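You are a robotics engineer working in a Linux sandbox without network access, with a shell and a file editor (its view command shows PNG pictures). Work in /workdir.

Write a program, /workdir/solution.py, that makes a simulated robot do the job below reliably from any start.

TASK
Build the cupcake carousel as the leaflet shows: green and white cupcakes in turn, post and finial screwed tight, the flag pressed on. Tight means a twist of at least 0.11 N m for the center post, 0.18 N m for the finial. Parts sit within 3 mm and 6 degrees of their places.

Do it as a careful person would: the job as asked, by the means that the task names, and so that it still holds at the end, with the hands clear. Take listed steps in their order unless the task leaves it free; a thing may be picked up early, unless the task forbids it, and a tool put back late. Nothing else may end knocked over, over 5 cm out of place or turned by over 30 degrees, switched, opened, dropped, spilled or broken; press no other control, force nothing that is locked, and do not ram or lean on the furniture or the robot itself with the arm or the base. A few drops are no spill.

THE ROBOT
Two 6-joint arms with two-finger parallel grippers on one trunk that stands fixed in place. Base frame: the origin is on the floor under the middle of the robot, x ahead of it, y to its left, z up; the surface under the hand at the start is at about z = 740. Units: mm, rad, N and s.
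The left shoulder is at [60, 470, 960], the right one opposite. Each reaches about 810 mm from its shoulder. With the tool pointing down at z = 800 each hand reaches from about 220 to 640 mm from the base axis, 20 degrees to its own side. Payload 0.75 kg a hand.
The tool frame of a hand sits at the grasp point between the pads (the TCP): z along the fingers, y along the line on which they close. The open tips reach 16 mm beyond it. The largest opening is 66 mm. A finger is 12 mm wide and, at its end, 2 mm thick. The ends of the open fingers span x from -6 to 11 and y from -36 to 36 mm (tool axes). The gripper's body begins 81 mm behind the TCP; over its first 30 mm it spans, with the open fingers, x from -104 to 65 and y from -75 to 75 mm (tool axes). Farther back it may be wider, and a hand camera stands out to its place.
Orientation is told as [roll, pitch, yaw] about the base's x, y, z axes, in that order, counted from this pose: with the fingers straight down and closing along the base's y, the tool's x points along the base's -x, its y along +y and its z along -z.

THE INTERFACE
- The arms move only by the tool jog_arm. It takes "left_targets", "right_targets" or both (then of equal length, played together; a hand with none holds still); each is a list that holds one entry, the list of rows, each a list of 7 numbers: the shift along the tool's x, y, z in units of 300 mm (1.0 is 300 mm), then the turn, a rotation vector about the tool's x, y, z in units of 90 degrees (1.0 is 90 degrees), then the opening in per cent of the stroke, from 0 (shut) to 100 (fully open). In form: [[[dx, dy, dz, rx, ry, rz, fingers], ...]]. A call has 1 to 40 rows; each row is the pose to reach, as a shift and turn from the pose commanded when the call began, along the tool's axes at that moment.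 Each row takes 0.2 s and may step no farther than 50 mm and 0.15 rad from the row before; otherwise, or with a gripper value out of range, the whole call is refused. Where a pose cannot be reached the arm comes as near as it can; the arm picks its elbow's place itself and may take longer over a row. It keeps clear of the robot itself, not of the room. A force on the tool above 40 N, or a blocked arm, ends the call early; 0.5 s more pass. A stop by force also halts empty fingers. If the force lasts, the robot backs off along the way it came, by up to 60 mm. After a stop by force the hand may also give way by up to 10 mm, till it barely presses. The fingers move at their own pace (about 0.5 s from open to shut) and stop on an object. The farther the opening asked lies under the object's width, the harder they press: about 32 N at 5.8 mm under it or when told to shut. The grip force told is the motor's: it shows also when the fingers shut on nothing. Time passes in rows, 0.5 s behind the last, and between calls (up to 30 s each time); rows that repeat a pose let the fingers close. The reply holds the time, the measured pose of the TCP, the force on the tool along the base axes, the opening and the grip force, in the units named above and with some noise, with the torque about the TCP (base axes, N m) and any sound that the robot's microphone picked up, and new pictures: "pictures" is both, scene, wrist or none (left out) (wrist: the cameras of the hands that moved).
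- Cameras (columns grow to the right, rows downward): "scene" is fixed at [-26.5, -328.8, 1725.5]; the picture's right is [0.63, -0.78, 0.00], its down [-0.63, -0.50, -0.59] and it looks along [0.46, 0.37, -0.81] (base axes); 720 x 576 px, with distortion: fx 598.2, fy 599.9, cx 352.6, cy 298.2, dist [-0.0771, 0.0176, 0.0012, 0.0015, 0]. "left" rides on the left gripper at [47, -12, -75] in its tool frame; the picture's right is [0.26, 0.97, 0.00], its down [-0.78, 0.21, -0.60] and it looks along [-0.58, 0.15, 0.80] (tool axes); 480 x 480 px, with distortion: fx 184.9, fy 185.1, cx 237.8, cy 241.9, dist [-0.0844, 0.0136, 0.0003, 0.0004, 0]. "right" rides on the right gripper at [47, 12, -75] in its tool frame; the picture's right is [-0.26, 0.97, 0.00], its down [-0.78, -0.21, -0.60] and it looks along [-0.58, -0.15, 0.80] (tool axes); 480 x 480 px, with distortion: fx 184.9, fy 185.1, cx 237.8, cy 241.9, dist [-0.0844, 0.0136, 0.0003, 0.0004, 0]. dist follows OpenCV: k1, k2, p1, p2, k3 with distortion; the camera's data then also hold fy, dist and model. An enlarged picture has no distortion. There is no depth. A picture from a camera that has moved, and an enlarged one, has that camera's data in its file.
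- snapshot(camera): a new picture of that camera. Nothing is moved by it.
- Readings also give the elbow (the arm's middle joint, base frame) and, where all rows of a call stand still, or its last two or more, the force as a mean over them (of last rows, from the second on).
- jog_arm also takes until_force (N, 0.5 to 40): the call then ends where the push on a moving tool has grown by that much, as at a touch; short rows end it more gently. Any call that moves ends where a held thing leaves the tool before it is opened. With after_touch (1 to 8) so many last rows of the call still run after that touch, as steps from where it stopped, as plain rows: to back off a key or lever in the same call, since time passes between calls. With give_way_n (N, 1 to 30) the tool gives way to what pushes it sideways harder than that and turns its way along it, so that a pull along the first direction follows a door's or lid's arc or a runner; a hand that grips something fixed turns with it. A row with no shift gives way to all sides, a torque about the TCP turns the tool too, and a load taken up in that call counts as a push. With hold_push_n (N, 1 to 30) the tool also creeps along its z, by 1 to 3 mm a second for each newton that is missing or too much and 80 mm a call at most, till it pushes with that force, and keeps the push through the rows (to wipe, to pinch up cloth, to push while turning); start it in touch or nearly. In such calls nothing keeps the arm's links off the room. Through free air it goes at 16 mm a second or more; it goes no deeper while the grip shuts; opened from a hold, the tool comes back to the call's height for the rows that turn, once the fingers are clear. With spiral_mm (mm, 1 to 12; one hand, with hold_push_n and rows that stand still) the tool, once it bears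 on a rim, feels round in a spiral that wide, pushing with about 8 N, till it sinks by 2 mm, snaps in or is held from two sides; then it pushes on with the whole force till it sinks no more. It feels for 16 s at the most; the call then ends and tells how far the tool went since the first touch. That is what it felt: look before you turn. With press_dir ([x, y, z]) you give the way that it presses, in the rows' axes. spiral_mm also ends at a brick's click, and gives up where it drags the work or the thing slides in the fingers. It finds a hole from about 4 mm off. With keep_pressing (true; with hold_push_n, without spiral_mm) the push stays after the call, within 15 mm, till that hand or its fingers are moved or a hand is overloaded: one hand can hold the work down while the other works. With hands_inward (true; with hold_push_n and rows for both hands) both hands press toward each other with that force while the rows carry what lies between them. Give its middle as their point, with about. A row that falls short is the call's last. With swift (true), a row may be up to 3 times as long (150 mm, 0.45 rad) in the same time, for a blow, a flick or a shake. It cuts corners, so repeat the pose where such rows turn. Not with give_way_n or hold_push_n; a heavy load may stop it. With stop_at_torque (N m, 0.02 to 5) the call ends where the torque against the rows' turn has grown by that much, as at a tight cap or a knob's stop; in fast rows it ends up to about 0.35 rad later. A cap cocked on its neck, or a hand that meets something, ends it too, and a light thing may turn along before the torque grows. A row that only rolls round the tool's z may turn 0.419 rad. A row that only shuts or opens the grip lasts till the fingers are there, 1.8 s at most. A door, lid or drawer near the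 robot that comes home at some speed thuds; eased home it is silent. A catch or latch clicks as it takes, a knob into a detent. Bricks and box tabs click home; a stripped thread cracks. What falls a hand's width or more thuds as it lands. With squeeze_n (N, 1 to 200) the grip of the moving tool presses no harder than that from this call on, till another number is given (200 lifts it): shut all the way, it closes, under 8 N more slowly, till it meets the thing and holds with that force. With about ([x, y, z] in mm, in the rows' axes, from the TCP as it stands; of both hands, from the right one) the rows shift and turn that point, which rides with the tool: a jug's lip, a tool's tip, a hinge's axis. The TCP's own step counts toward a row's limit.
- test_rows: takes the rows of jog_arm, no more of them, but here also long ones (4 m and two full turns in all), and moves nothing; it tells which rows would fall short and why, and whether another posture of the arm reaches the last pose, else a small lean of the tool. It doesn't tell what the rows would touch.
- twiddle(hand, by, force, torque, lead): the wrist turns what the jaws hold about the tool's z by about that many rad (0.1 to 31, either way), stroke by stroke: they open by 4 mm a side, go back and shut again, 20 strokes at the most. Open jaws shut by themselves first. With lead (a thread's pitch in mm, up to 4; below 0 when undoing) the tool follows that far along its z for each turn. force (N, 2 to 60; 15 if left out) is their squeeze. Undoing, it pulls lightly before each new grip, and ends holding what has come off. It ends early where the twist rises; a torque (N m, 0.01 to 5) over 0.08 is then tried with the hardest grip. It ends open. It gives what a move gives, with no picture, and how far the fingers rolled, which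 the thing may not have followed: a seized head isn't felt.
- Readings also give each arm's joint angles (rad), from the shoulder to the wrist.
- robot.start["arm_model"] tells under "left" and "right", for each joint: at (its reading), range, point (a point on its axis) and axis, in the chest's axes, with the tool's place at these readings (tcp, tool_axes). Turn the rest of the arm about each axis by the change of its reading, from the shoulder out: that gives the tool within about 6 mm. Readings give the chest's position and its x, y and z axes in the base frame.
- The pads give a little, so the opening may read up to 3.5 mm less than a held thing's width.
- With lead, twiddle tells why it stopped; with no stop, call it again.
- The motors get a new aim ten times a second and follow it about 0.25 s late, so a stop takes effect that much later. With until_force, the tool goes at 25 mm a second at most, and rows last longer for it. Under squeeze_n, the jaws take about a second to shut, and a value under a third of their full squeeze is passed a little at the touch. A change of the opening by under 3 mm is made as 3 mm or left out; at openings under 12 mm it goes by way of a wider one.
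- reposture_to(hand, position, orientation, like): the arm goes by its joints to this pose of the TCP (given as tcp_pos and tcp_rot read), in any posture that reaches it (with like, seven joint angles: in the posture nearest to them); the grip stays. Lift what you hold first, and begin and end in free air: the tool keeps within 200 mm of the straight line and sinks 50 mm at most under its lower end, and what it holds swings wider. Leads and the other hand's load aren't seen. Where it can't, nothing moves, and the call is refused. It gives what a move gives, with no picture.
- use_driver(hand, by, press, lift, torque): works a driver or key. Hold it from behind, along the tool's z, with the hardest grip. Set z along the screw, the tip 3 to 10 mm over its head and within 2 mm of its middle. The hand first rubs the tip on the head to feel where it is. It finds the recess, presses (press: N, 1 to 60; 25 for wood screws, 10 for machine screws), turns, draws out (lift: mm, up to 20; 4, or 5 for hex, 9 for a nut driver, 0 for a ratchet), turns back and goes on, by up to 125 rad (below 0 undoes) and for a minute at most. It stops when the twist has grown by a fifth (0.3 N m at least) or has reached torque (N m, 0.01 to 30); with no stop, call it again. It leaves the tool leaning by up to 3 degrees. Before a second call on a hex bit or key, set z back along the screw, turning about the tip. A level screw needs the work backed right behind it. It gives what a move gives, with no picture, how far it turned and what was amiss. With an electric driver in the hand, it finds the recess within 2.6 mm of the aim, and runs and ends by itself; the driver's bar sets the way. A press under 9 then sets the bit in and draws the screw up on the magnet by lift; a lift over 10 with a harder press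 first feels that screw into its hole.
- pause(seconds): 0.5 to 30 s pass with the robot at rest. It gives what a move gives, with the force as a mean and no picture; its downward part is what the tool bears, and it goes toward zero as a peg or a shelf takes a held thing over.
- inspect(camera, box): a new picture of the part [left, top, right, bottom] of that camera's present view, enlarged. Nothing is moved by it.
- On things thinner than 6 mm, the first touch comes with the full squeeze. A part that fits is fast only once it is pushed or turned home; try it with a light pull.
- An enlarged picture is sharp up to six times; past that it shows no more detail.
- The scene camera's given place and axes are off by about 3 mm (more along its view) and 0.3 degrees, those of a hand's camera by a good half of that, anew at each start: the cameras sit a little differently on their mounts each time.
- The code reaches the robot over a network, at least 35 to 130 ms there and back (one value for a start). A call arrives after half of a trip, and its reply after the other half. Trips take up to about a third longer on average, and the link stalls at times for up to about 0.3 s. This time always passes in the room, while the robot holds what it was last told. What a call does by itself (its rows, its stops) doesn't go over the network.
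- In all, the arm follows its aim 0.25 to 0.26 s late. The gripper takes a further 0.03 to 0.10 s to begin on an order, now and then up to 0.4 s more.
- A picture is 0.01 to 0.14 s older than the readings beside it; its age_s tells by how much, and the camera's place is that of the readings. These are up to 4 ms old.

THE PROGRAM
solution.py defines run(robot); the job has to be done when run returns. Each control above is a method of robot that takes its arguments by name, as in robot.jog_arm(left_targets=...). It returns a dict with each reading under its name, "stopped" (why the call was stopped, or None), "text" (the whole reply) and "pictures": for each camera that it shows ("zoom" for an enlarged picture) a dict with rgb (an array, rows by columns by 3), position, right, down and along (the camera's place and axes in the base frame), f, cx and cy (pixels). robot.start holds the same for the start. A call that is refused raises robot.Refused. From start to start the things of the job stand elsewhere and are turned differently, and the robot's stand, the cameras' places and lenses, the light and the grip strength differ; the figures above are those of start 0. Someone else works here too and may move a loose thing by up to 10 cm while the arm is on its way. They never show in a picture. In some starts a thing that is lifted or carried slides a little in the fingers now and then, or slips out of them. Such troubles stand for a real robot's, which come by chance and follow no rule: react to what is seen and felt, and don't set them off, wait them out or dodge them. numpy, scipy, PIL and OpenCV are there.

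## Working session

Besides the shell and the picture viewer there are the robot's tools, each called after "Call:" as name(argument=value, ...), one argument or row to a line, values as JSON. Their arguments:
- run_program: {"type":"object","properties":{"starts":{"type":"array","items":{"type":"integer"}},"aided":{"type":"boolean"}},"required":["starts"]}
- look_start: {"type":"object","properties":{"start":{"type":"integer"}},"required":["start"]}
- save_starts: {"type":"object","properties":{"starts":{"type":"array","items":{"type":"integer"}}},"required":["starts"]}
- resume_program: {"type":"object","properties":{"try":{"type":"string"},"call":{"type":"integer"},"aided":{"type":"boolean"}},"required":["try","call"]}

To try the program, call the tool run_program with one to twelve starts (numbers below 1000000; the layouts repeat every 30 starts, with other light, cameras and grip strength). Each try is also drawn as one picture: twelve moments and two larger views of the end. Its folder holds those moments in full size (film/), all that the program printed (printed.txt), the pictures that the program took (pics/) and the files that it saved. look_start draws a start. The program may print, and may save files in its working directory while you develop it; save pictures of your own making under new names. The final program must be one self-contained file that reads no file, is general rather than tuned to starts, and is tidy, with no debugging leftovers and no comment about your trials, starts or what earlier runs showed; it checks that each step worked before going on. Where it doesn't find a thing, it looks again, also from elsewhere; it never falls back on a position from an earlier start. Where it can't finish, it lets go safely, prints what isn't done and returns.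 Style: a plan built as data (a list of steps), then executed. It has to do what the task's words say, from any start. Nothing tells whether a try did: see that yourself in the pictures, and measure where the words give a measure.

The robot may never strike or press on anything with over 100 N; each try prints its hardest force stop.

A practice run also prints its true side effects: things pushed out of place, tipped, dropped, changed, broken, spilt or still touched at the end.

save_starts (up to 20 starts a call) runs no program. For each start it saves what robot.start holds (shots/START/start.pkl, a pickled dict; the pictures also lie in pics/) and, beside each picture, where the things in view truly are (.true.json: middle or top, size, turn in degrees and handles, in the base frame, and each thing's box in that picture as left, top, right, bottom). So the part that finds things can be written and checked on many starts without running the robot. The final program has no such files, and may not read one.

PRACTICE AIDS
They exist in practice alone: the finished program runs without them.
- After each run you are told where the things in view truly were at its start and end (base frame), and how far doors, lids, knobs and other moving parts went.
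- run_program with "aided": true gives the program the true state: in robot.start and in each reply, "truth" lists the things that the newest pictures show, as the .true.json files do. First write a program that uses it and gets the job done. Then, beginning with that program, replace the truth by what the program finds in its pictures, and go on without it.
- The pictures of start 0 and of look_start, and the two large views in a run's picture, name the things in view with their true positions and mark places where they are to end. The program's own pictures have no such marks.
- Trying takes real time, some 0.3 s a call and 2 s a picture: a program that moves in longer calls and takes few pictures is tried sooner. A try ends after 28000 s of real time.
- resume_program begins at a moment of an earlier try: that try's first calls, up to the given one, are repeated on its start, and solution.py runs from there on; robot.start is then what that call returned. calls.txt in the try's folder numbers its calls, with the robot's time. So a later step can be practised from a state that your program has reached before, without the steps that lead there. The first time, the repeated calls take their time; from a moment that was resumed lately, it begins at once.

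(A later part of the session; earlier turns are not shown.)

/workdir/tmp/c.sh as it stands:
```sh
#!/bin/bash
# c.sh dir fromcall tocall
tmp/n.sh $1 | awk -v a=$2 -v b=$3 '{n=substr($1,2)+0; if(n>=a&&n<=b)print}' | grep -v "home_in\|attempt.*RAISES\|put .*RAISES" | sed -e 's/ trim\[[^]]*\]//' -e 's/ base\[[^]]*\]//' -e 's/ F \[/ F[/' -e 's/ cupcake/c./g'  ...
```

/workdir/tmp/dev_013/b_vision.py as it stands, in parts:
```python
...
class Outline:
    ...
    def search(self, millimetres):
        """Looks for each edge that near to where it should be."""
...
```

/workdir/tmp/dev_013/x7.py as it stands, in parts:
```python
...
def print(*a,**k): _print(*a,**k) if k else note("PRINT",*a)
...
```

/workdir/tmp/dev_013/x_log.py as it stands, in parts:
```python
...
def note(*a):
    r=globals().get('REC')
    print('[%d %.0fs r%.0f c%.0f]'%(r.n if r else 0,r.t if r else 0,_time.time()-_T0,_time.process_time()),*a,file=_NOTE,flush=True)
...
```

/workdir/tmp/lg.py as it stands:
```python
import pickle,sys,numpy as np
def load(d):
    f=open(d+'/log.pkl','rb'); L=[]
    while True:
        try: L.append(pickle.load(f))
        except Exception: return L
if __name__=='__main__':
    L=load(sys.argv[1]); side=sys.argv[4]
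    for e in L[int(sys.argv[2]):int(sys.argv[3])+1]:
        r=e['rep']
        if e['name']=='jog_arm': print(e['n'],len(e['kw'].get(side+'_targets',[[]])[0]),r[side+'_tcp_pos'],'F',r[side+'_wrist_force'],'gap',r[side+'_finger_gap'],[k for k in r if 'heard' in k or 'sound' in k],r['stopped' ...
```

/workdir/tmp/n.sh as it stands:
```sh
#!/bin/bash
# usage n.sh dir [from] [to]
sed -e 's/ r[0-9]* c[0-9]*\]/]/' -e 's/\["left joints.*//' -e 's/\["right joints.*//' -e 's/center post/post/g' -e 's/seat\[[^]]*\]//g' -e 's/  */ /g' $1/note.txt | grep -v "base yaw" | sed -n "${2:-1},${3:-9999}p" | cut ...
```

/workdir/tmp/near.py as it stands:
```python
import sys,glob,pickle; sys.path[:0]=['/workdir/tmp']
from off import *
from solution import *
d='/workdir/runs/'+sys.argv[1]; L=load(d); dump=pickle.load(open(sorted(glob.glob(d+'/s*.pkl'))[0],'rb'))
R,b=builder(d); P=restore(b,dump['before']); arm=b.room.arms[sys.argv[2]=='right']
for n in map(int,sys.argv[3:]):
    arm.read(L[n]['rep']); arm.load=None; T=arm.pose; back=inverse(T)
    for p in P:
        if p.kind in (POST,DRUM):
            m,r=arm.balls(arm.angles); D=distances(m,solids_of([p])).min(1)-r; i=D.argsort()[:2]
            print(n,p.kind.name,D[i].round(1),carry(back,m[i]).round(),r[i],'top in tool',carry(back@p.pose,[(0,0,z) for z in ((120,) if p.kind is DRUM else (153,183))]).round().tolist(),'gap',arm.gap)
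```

```bash
cd /workdir && sed -i 's/^from solution import \*/from solution import *\nfrom builtins import print/' tmp/near.py && python3 tmp/near.py 013_start12 right 408 453 462 478; W=200 tmp/c.sh runs/013_start4 60 165 | grep -v "line err" | sed -e 's/check_//' -e 's/left post -> //' | cut -c1-150
```

```text
408 drum [37.5 38.3] [[-3. 21. 14.]
 [-4. 22.  6.]] [1.5 2.5] top in tool [[-90.0, 19.0, -45.0]] gap 36.7
408 center post [5.1 5.2] [[ -97.   19. -103.]
 [-101.   19. -112.]] [4. 4.] top in tool [[-102.0, 19.0, -76.0], [-113.0, 19.0, -104.0]] gap 36.7
453 drum [35.4 35.9] [[-3. 21. 14.]
 [-4. 22.  6.]] [1.5 2.5] top in tool [[-85.0, 22.0, -44.0]] gap 36.7
453 center post [-0.7  3.2] [[ -97.   19. -103.]
 [-101.   19. -112.]] [4. 4.] top in tool [[-96.0, 22.0, -75.0], [-106.0, 22.0, -103.0]] gap 36.7
462 drum [34.1 34.6] [[-3. 21. 14.]
 [-4. 22.  6.]] [1.5 2.5] top in tool [[-84.0, 21.0, -43.0]] gap 36.7
462 center post [-1.8  3.7] [[ -97.   19. -103.]
 [-101.   19. -112.]] [4. 4.] top in tool [[-95.0, 21.0, -75.0], [-105.0, 21.0, -103.0]] gap 36.7
478 drum [33.7 34.2] [[-22.  37. -48.]
 [-17.  35. -33.]] [4. 3.] top in tool [[-88.0, 37.0, -58.0]] gap 36.7
478 center post [8.5 8.6] [[-101.   19. -112.]
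 [-105.   20. -121.]] [4. 4.] top in tool [[-99.0, 37.0, -89.0], [-110.0, 37.0, -117.0]] gap 36.7
[62] calibrate -> [22] [496.58 50.34 760. ]
[62] >> survey [22]
[62] take_stock [22] -> True [('bas', 497, 50), ('can', 522, -215), ('dru', 449, -433), ('cen', 330, -177), ('pol', 533, 294), ('pol', 534, 495), ('po
[62] survey [22] -> None 
[62] >> attempt post0
[62] choose [1] [6] -> (left post T[ 0. 0. 135.] lean37 ) 
[64] part 0.77  true r post[-2. 0. 13.] slant0
[66] part 0.72  true r post[-2. 1. 13.] slant1
[70] shut_on None gap 18.8 force 25.1
[72] grip left -> 0.50 grip[-0.3 0.3 1.6][-0.1 0.7 0.1] gap19.1
[72] placing left -> (0.74 T[495.9 51.6 896.8] lean38) 
[75] grip left -> 0.53 grip[0.7 0.6 4.5][-0.1 0.7 0.1] gap19.1
[78] seat (0.71 0.91) off[ 0.7 -0.7 20.7] tilt[-0.4 0.4] grip[3.1 0.4 3.7][-0. 0.5 0. ] gap19.1  true r po
[87] seat (0.74 0.91) off[ 2.8 -0.7 22.7] tilt[ 0.3 -1.6] grip[3.1 0.4 3.6][ 0.3 3.5 -0.4] gap19.1  true 
[96] seat (0.72 0.92) off[-0.2 -0.5 15.6] tilt[-0.3 -0.2] grip[3. 0.5 3.1][ 0.3 3.8 -0.3] gap19.1  true 
[105] seat (0.74 0.91) off[-0.1 -0.5 16.1] tilt[ 0.7 -0.8] grip[2.9 0.6 3.2][ 0.8 5.7 -0.9] gap19.1  true 
[114] seat (0.71 0.91) off[-0.2 -0.7 16.5] tilt[ 0.4 -1.8] grip[2.6 0.6 3.1][ 1. 8.7 -1.1] gap19.1  true 
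[123] seat (0.72 0.91) off[-0.1 -0.6 15.9] tilt[ 0.6 -0.9] grip[2.5 0.6 3.7][ 1. 10.4 -1.2] gap19.1  tru
[132] seat (0.71 0.91) off[-0.2 -0.5 16. ] tilt[-0.1 -1. ] grip[2.4 0.6 3.6][ 0.9 11.8 -1. ] gap19.1  tr
[141] seat (0.73 0.91) off[ 0.1 -0.5 14.3] tilt[ 1. -1.6] grip[2.8 0.5 5.3][ 1.3 14.2 -1.5] gap19.1  true
[142] PRINT Trying again: the post does not go into its place.
[142] >> mend post0 [1]
[143] grip left -> 0.61 grip[2.5 0.7 7.3][ 1.1 13.3 -1.2] gap19.1
[143] >> attempt post0
[143] placing left -> (0.71 T[496. 54.8 902.4] lean50) 
[146] grip left -> 0.64 grip[3.3 0.6 6.9][ 1. 13.3 -1.1] gap19.1
[149] seat (0.89 0.93) off[ 1.3 -0.3 17.6] tilt[-0.2 0.6] grip[9.1 0.4 9.8][ 1.1 13.2 -1.2] gap19.1  tru
[154] press left [3.] -> None off[-0.2 -1.3 5.8] tilt[0.2 0.5] push3 F[-0.6, 0.8, 3.7] 
[157] seat (0.89 0.93) off[-0. -0.2 5.9] tilt[-0. -0.3] grip[9.6 0.3 9.8][ 1. 13.8 -1.1] gap19.1  true r 
[162] seat (0.89 0.92) off[ 0. -0.1 5.4] tilt[-0. -0.1] grip[9.6 0.3 9.8][ 1. 13.8 -1.1] gap30.0  true r 
[162] best_stroke post -> (left 17xT[ 0. 0. 135.] lean37) 
[165] part 0.83  true r post[-3. -2. 14.] slant0
```

```bash
cd /workdir && ls runs/013_start8/pics | wc -l; ls runs/013_start8/pics | sed -n '150,158p'; sed -n '334,345p' runs/013_start8/calls.txt | cut -c1-140; grep -h "check_grip" runs/013_start*/note.txt | head -0; python3 - <<'E'
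import re,glob
import numpy as np
for d in sorted(glob.glob('/workdir/runs/013_start*')):
    out=[]; cur=None
    for l in open(d+'/note.txt'):
        if 'shut_on' in l and 'cupcake' in l:
            m=re.search(r'gap ([\d.]+) force ([\d.]+)',l)
            if m: out.append('%s/%s'%m.groups())
    print(d[-7:],' '.join(out))
E
```

```text
734
1068_zoom.png
1069_zoom.json
1069_zoom.png
106_zoom.json
106_zoom.png
1070_zoom.json
1070_zoom.png
1076_zoom.json
1076_zoom.png
334 510.5 s jog_arm
335 512.4 s jog_arm
336 512.5 s inspect
337 516.9 s jog_arm
338 518.3 s jog_arm
339 521.4 s jog_arm
340 521.6 s inspect
341 521.7 s inspect
342 521.9 s inspect
343 522.0 s inspect
344 523.4 s jog_arm
345 524.4 s jog_arm
start12 35.6/3.3 33.7/4.0 34.0/3.6 34.7/3.8 36.4/3.3 35.8/2.5 34.6/4.4 35.5/3.6
_start2 34.0/3.9 34.6/4.0 34.0/3.1 33.3/4.9 35.3/2.4 36.6/1.9 33.7/5.6
start31 36.8/2.7 33.9/3.3 34.8/4.4 35.7/2.4 35.7/3.5 37.7/1.9 35.7/2.9
start33 34.6/3.7 35.1/2.9 35.2/4.0 35.5/3.5 34.9/4.6 35.1/3.8 37.1/2.7
start35 33.5/4.1 33.8/3.8 33.3/4.3 33.5/4.2 34.6/2.1 36.7/2.5 34.2/3.2
start39 36.4/2.5 33.8/4.2 37.4/2.6 37.1/2.2 34.2/3.5 35.3/3.9 33.5/4.4
_start4 35.5/4.0 34.4/3.6 34.8/2.6 35.5/4.1 35.5/3.2 36.1/2.4
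start41 36.0/2.8 34.6/3.3 34.9/2.3 35.6/3.1 33.8/3.7 36.0/3.3 36.0/3.4
start44 34.4/3.4 34.4/3.5 35.2/3.4 34.2/3.3 34.0/4.2 35.5/3.2 35.1/3.9
start48 34.4/4.8 37.0/2.2 33.6/3.9 36.0/2.8 33.8/4.2 33.4/4.6 37.6/1.9 36.1/2.9 33.4/4.0
_start6 35.6/3.8 34.0/3.6 35.2/2.8 35.2/3.7 35.4/3.8 35.0/2.6
_start8 34.3/3.9 35.7/3.2 32.9/10.2 34.3/4.8 32.5/2.3 34.3/4.1 35.3/3.5 35.0/4.3
```

```bash
cd /workdir && python3 - <<'E'
import sys; sys.path.insert(0,'/workdir/tmp')
from lg import load
import glob
for d in sorted(glob.glob('/workdir/runs/013_start*')):
    L=load(d); sq={'left':200,'right':200}; out=[]
    for e in L:
        if e['name']!='jog_arm' or 'refused' in e['rep']: continue
        side='left' if 'left_targets' in e['kw'] else 'right'; sq[side]=e['kw'].get('squeeze_n',sq[side]); r=e['rep']
        if sq[side]<8: out.append((r[side+'_finger_force'],r[side+'_finger_gap'],e['n'],'S' if 'squeeze_n' in e['kw'] else ''))
    print(d[-7:],len(out),sorted(out)[-3:],min(o[1] for o in out))
E
W=170 tmp/c.sh runs/013_start8 300 336 | grep -v "line err"; tail -n 30 runs/013_start8/calls.txt | head -0
```

```text
start12 124 [(4.9, 34.6, 534, ''), (4.9, 34.6, 542, ''), (5.1, 33.8, 319, '')] 33.7
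_start2 67 [(5.7, 33.7, 484, ''), (5.7, 33.7, 486, ''), (6.0, 33.7, 487, '')] 33.3
start31 64 [(4.5, 33.9, 358, ''), (4.5, 34.5, 374, ''), (4.8, 34.5, 381, '')] 33.9
start33 57 [(4.7, 34.6, 280, ''), (4.8, 34.9, 369, ''), (4.9, 34.9, 379, '')] 34.6
start35 69 [(5.3, 33.5, 347, ''), (5.5, 34.1, 291, ''), (5.6, 34.1, 283, '')] 33.3
start39 72 [(4.8, 33.8, 451, ''), (4.9, 33.8, 462, ''), (5.1, 33.8, 461, '')] 33.5
_start4 78 [(4.0, 35.5, 355, 'S'), (4.1, 35.5, 522, 'S'), (4.2, 35.5, 416, '')] 34.4
start41 74 [(4.0, 34.6, 305, ''), (4.1, 33.8, 393, ''), (4.1, 33.8, 399, '')] 33.8
start44 73 [(4.2, 34.0, 438, 'S'), (4.2, 35.1, 501, ''), (4.4, 34.0, 439, '')] 34.0
start48 105 [(5.3, 34.4, 303, ''), (5.3, 34.4, 304, ''), (12.2, 34.0, 498, '')] 33.3
_start6 57 [(4.2, 34.0, 323, ''), (4.6, 35.2, 375, ''), (4.7, 35.2, 365, '')] 34.0
_start8 78 [(5.1, 34.3, 385, ''), (5.3, 33.6, 348, ''), (10.2, 32.9, 334, 'S')] 32.5
[302] check_seat left greenc. -> (0.56 0.87) off[-0.2 -0.8 0.6] tilt[0.3 1.5] grip[ 0.4 -1.2 1. ][ 0.8 -0.5 -1.5] gap34.6 base[
[307] check_seat left greenc. -> (0.72 0.88) off[-0. -0.1 0.2] tilt[2.5 1.9] grip[ 0.4 -1.2 1. ][ 0.8 -0.5 -1.5] gap51.4 base[499
[307] >> attempt whitec.3
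[307] choose [3] [6] -> (left whitec. T[-0.6 0.2 27.9] lean12 ) 
[309] check_part left whitec. -> 0.77  true upcake[-4. 1. 3.] slant0
[311] check_part left whitec. -> 0.78  true upcake[-3. 0. 2.] slant0
[314] shut_on left whitec. -> None gap 35.7 force 3.2
[316] check_grip left -> 0.74 grip[-2.2 0.4 2.9][-0.1 -0.8 0. ] gap35.7
[316] placing left -> (0.78 T[336.9 22.5 770.3] lean11) 
[319] check_grip left -> 0.75 grip[-2.6 0.9 3.4][-0.1 -1.1 -0. ] gap35.7
[324] choose [3] [6] -> (right whitec. T[-3. -4. 34.7] lean30 ) 
[327] check_part right whitec. -> 0.76  true upcake[-4. -0. 3.] slant0
[329] check_part right whitec. -> 0.77  true upcake[-4. 0. 2.] slant0
[334] shut_on right whitec. -> None gap 32.9 force 10.2
[336] check_grip right -> 0.66 grip[-1.6 0. 4. ][ 0.1 -1.3 -0.1] gap33.6
[336] placing right -> (0.77 T[528.1 -13.2 798.5] lean29) 
```

```bash
cd /workdir && ls dev tmp runs && wc -l dev/*.py && cat build.sh
```

```text
dev:
a_geom.py
b_vision.py
c_kin.py
d_parts.py
dbg.py
e_find.py
f_arm.py
fake.py
g_plan.py
h_eyes.py
i_hands.py
j_job.py
mock.py
mont.py
x1.py
x2.py
x3.py
x4.py
x5.py
x6.py
x7.py
x8.py
x_hook.py
x_lib.py
x_lib2.py
x_log.py
x_watch.py

runs:
002_start0
003_start1
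003_start4
003_start6
003_start7
004_start11
004_start4
004_start7
005_start11
005_start4
005_start7
006_start11
006_start4
007_start12
007_start6
007_start8
008_start0
008_start8
009_start0
009_start1
009_start11
009_start13
009_start14
009_start18
009_start19
009_start2
009_start3
009_start5
010_start0
010_start1
010_start11
010_start13
010_start18
010_start2
010_start3
010_start5
011_start0
011_start1
011_start13
011_start16
011_start18
011_start19
011_start3
011_start7
012_start0
012_start1
012_start13
012_start14
012_start16
012_start19
012_start3
012_start5
012_start7
012_start9
013_start12
013_start2
013_start31
013_start33
013_start35
013_start39
013_start4
013_start41
013_start44
013_start48
013_start6
013_start8

tmp:
a.jpg
b.jpg
b1.py
c.sh
cal.pkl
cal.py
cal2.py
cams.py
col.py
ctx.sh
decks.pkl
det.py
dev_011
dev_012
dev_013
e1.py
e2.py
ed.py
fb.py
fin.py
forces.py
fr.py
g.py
hang.py
j.py
j2.py
j3.py
kp.py
leaf.py
lg.py
m0.jpg
m12.jpg
m18.jpg
m6.jpg
mk.sh
mk0.txt
mk1.txt
mk10.txt
mk11.txt
mk12.txt
mk13.txt
mk14.txt
mk15.txt
mk16.txt
mk17.txt
mk18.txt
mk19.txt
mk2.txt
mk3.txt
mk4.txt
mk5.txt
mk6.txt
mk7.txt
mk8.txt
mk9.txt
mknote0.txt
mknote1.txt
mknote13.txt
mknote16.txt
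mknote18.txt
mknote19.txt
mknote3.txt
mknote5.txt
mknote7.txt
mknote9.txt
n.sh
near.py
o1
o2
off
off.py
off2.py
pr.py
r1.txt
r16.py
r2.txt
reach.py
sf.py
sf2.py
snap.py
solution_013.py
stat.py
steps.py
sur.py
t1.py
t2.py
top.py
tr.py
w7790
w7791
w7805
w7815
w7826
w7836
z12.jpg
z6.jpg
z8.jpg
   106 dev/a_geom.py
   308 dev/b_vision.py
    95 dev/c_kin.py
   112 dev/d_parts.py
    34 dev/dbg.py
   146 dev/e_find.py
   195 dev/f_arm.py
    33 dev/fake.py
   245 dev/g_plan.py
   309 dev/h_eyes.py
   278 dev/i_hands.py
   140 dev/j_job.py
    43 dev/mock.py
    19 dev/mont.py
    27 dev/x1.py
    49 dev/x2.py
    43 dev/x3.py
    48 dev/x4.py
    46 dev/x5.py
    52 dev/x6.py
    13 dev/x7.py
     2 dev/x8.py
    87 dev/x_hook.py
    49 dev/x_lib.py
    35 dev/x_lib2.py
    35 dev/x_log.py
     5 dev/x_watch.py
  2554 total
#!/bin/bash
# usage: build.sh [dev pieces...]
cd /workdir; cat dev/[a-w]_*.py > solution.py; for f in "$@"; do cat dev/$f.py >> solution.py; done; python3 -m py_compile solution.py && wc -l solution.py
```

```bash
cd /workdir && cat dev/i_hands.py
```

```text
# ---------------------------------------------------------------- handling

DRAW = 38.0  # how far the rack may be drawn out of the way
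SNAPPING = (14.0, 22.0, 30.0, 38.0, 46.0, 54.0)  # N; the joints' friction takes about a third of it


class Hands:
    """Takes parts, puts them down and screws them on."""

    def __init__(self, room, eyes):
        self.room, self.eyes = room, eyes
        self.origin = None  # where the part in hand was taken from

    def approach(self, arm, part, grip):
        """Brings the open fingers round a part, looking at it on the way."""
        room, kind = self.room, part.kind
        arm.opening = min(kind.width + 2 * kind.play, FULL_GAP)
        before = part.pose @ grip @ BACK_OFF
        rises = np.array([1, 0.6, 0.3, 0]) * np.clip(part.hull()[:, 2].max() + 30 - before[2, 3], 10, 70)
        angles = arm.solve(raised(before, rises))
        able = (arm.chain.leeway(angles) > 0.03) & (room.clearance(arm, angles, arm.opening, solids=room.solids()) > 8)
        room.go(arm, angles[np.argmax(able | (rises == 0))])
        for nearer in (True, False):
            if self.eyes.check_part(arm, part) < SEEN and not part.parent:
                self.eyes.forget(part)
            grips = grip @ frame(rotation=about(1, np.array([0, 5, -5]) * DEG))
            ease = room.ease(arm, part, part.pose, part.pose @ grips, 16, arm.opening)
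            if ease.max() < -0.1:
                raise Trouble(f"the {kind.name} needs another grip")
            grip = grips[0 if ease[0] > 0 else ease.argmax()]
            if nearer:
                room.go(arm, arm.solve(part.pose @ grip @ BACK_OFF), 80)
        arm.line_to(part.pose @ grip, speed=45)
        if arm.home_in(part.pose @ grip, within=1.6, tries=3) > 6:
            arm.settle_aim()
            arm.line_to(arm.pose @ BACK_OFF)
            raise Lost(f"the hand does not get to the {kind.name}")

    def shut_on(self, arm, part):
        arm.set_fingers(0, part.kind.squeeze)
        if not 0.72 * part.kind.width - 2 < arm.gap < part.kind.width + 4:
            arm.set_fingers(part.kind.width + 2 * part.kind.play)
            arm.line_to(arm.pose @ BACK_OFF)
            raise Lost(f"the fingers missed the {part.kind.name}")

    def grasp(self, arm, part, grip):
        """Grips a part, which the fingers centre between them."""
        self.approach(arm, part, grip)
        self.shut_on(arm, part)
        self.origin = Seat(part.pose, fitting=Fitting((16.0,)))
        local = inverse(arm.pose) @ part.pose
        middle = local[:3, 3] - local[:3, 2] * (local[:3, 3] @ local[:3, 2])
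        centred = frame(middle * [1, 0, 1], swing(local[:3, 2], local[:3, 2] * [1, 0, 1])) @ frame(-middle) @ local
        arm.grip.ride_on(arm, arm.pose)
        part.ride_on(arm.grip, arm.pose @ centred)
        arm.load = part

    def lift(self, arm):
        arm.line_to(raised(arm.pose, 30.0), speed=35)
        self.check_hold(arm)

    def check_hold(self, arm):
        part = arm.load
        if arm.gap < part.kind.width / 2 or self.eyes.check_grip(arm) < SEEN and arm.gap < 0.72 * part.kind.width - 2:
            arm.load = None
            self.room.parts.remove(part)
            raise Lost(f"the {part.kind.name} slipped out of the fingers")

    @staticmethod
    def aligned(arm, seat):
        """The tool pose that puts the held part on a seat with the least turn."""
        spin = seat.spin(arm.load)
        spin -= wrap(spin, seat.period) if seat.period else 0
        return seat.pose @ spun(spin) @ inverse(arm.load.pose) @ arm.pose

    def look_at_seat(self, arm, seat):
        held, guides = self.eyes.check_seat(arm, arm.load, seat)
        if guides < SEEN:
            raise Lost("the base is not where it was")
        if held < SEEN:
            self.check_hold(arm)

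    def hover(self, arm, seat):
        """Carries the held part over a seat."""
        for _ in range(3):
            ease, tool = self.room.placing(arm, seat)
            if ease <= -0.1:
                raise Trouble(f"the {arm.load.kind.name} can't be put there as it is held")
            angles = arm.solve(raised(tool, seat.depth + 12))
            if seat.parent:
                self.eyes.post_watcher(arm, angles[None], carry(seat.pose, seat.depth * Z))
            self.room.go(arm, angles, 120)
            self.check_hold(arm)
            if seat.parent:
                self.look_at_seat(arm, seat)
            change = change_of(inverse(tool) @ self.aligned(arm, seat))
            if length(change[:3]) < 8 and length(change[3:]) < 0.12:
                return
        raise Trouble(f"the {arm.load.kind.name} keeps moving in the fingers")

    def lower(self, arm, seat):
        """Lowers the held part past each lip of its seat; where it catches, lifts it, looks and tries again."""
        part, aside = arm.load, np.zeros(3)
        for lip in seat.fitting.lips:
            goal = max(lip - 7, seat.slack - 2, 0)
            for attempt in range(7):
                tool = frame(aside) @ self.aligned(arm, seat)
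                if seat.over(part) > lip + 1 or attempt:
                    arm.line_to(raised(tool, lip + 4), speed=40)
                    arm.home_in(raised(tool, lip + 4), (inverse(arm.pose) @ part.pose)[:3, 3], tries=3)
                arm.line_to(raised(tool, goal), speed=14)
                if seat.over(part) < max((lip + goal) / 2, seat.slack + 2.5) or not seat.parent:
                    break
                arm.line_to(raised(arm.pose, 5.0), speed=20)
                self.look_at_seat(arm, seat)
                aside = 0.35 * attempt * level(2.4 * attempt)
            else:
                self.withdraw(arm, seat)
        if goal > seat.slack:
            arm.line_to(raised(frame(aside) @ self.aligned(arm, seat), seat.slack), speed=35)

    @staticmethod
    def withdraw(arm, seat):
        arm.line_to(raised(arm.pose, seat.depth + 10 - seat.over(arm.load)), speed=35)
        raise Trouble(f"the {arm.load.kind.name} does not go into its place")

    @staticmethod
    def press(arm, forces, enough=lambda: False):
        """Pushes down where the hand stands with each of these forces in turn, till it is enough."""
        angles = arm.solve(raised(arm.pose, -1.2))
        with contextlib.suppress(Lost):
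            for force in forces:
                rising = np.linspace(arm.push, force, int(abs(force - arm.push) / 5) + 2)[1:]
                arm.follow([angles] * len(rising), rising, rest=1 + (force > 10))
                if enough():
                    break

    def snap_on(self, arm, seat):
        """Presses the held part harder and harder till it is heard to snap on."""
        part, arm.heard = arm.load, ""
        part.caught = True
        self.press(arm, SNAPPING, lambda: "snap" in arm.heard)
        self.press(arm, [4.0])
        part.fast = "snap" in arm.heard
        self.look_at_seat(arm, seat)
        part.caught = part.fast or seat.bears(part)

    def push_home(self, arm, seat):
        """Pushes the held part harder by turns till it is home. Takes it out again if it sits badly."""
        part, fitting = arm.load, seat.fitting
        for push in fitting.pushes:
            self.press(arm, [push])
            self.look_at_seat(arm, seat)
            if seat.has(part):
                break
        if fitting.snaps and (seat.bears(part) or part.caught):
            self.snap_on(arm, seat)
        if fitting.pushes and not (seat.bears(part) or part.caught):
            self.withdraw(arm, seat)

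    def let_go(self, arm, seat):
        part, before = arm.load, arm.pose
        part.ride_on(seat.parent, part.pose if seat.parent else seat.pose @ spun(seat.spin(part) * bool(part.kind.period)))
        arm.load = None
        arm.set_fingers(part.kind.width + 10)
        arm.line_to(before @ BACK_OFF, speed=45)
        if seat.parent and self.eyes.check_seat(arm, part, seat)[0] < 0.6 * SEEN and not part.caught:
            self.eyes.forget(part)

    def put(self, arm, seat):
        if not arm.load.caught:
            self.hover(arm, seat)
            self.lower(arm, seat)
        try:
            self.push_home(arm, seat)
        except Trouble:
            if not (arm.load and arm.load.caught):
                raise
        self.let_go(arm, seat)

    def set_down(self, arm, sockets):
        """Puts the held part back, or on a rest."""
        seats = [*self.room.rests(arm.load, sockets), self.origin]
        self.put(arm, max(seats, key=lambda seat: min(self.room.placing(arm, seat)[0], 2 * EASY)))

    def best_stroke(self, part):
        """The arm and the grips, in clockwise order, of the best turn that can be given to a standing part."""
        grips, costs = grips_on(part.kind)
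        strokes = []
        for arm in self.room.arms:
            ease, angles = self.room.ease_at(arm, part, part.pose, 0.0), arm.solve(part.pose @ grips)
            leeway = np.minimum(arm.chain.leeway(angles), 0.5)
            for row, first in np.argwhere(ease > EASY / 2):
                columns = (first - np.arange(25)) % len(BEARINGS)
                smooth = np.abs(np.diff(angles[row, columns], axis=0)).max(1) < 0.3
                for count in range(4, 1 + np.argmin([*(smooth & (ease[row, columns[1:]] > EASY / 2)), False]), 2):
                    used = row, columns[:count + 1]
                    worth = 0.5 * np.log(count) + ease[used].min() + leeway[used].min() - 2 * costs[row, 0]
                    strokes.append((worth, arm, grips[used]))
        if not strokes:
            raise Trouble(f"no hand can turn the {part.kind.name}")
        return max(strokes, key=lambda stroke: stroke[0])[1:]

    def stroke(self, arm, part, seat, grips, readings):
        """Turns a part through these grips, or till it resists, and goes back open. Returns whether it resisted.

        The torque read while it runs freely is the joints' friction; what is read beyond that is the twist.
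        """
        tools = raised(seat.pose @ spun(seat.spin(part)), seat.over(part)) @ grips
        way, twists, reached, resists = arm.solve(tools), [], 0, False
        piece = len(way) // 2 if seat.over(part) > 3.5 else 2
        arm.home_in(tools[0], within=1.3, tries=2)
        self.shut_on(arm, part)
        try:
            while reached < len(way) - 1 and not resists:
                reached += piece
                arm.follow(way[reached - piece + 1:reached + 1], 3.0)
                readings.append(arm.reply[arm.side + "_ft_torque"][2])
                twists.append(readings[-1] - min(np.median(readings), 0.09))
                resists = twists[-1] > 1.45 * seat.fitting.twist or len(twists) > 3 and min(twists[-4:]) > 0.1
            if resists:
                arm.follow([arm.angles], 3.0)
        finally:
            arm.set_fingers(part.kind.width + 2 * part.kind.play)
        arm.follow(arm.paced(way[reached::-1], 190))
        return resists

    def screw(self, part, seat):
        """Runs a part down its thread till it is home and has resisted two strokes in a row."""
        arm, grips = self.best_stroke(part)
        self.eyes.post_watcher(arm, arm.solve(part.pose @ grips[::4]), seat.pose[:3, 3])
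        self.approach(arm, part, grips[0])
        self.eyes.check_seat(arm, part, seat)
        readings, resisted = [], 0
        for _ in range(14):
            for _ in range(48 // len(grips) + 1):
                resisted = resisted + 1 if self.stroke(arm, part, seat, grips, readings) else 0
                if resisted:
                    break
            if self.eyes.check_seat(arm, part, seat)[1] < SEEN:
                raise Lost("the base is not where it was")
            part.caught |= seat.over(part) < seat.slack - 2.5 and seat.bears(part)
            part.fast = resisted >= 2 and seat.has(part)
            if part.fast or resisted > 3 or not (seat.bears(part) or part.caught):
                break
        arm.line_to(arm.pose @ BACK_OFF)

    def draw_rack(self, part):
        """Draws the rack, by the foot of a middle pole, a little way from a part that it hems in."""
        room = self.room
        poles = [pole for pole in room.loose(POLE) if not pole.parent and not pole.lying]
        if len(poles) < 2 or part.gap_to(poles) > 120:
            return False
        places = np.array([pole.middle for pole in poles])
        way = unit(np.cross(np.linalg.svd(places - places.mean(0))[2][0], Z))
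        way *= np.sign((places.mean(0) - part.middle) @ way)
        pole = poles[length(places - 0.9 * places.mean(0) - 0.1 * part.middle).argmin()]
        arm = min(room.arms, key=lambda arm: length(arm.chain.shoulder - pole.middle))
        bearing = heading(-way) - heading(pole.pose[:3, 0])
        grips = np.array([frame(height * Z, tool_axes(bearing + aside * DEG, lean * DEG)) for height in (38, 48, 60, 75)
                          for aside in (0, -12, 12) for lean in (58, 51, 65, 44)])
        ease = room.ease(arm, pole, pole.pose, pole.pose @ grips, 0.0, POLE.width + 2 * POLE.play)
        ahead = room.solids(poles)
        ahead = room.clearance(arm, arm.solve(frame(DRAW * way) @ pole.pose @ grips), solids=ahead[ahead[:, 6] != 25])
        worth = np.minimum(ease, ahead / 10).clip(-1, 2 * EASY) - 0.004 * np.arange(len(grips))
        if worth.max() < 0:
            return False
        self.approach(arm, pole, grips[worth.argmax()])
        self.shut_on(arm, pole)
        arm.line_to(frame(DRAW * way) @ arm.pose, speed=15)
        for other in poles:
            other.ride_on(None, frame(DRAW * way) @ other.pose)
        arm.follow([arm.angles])
        arm.set_fingers(POLE.width + 2 * POLE.play)
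        arm.line_to(arm.pose @ BACK_OFF)
        return True
```

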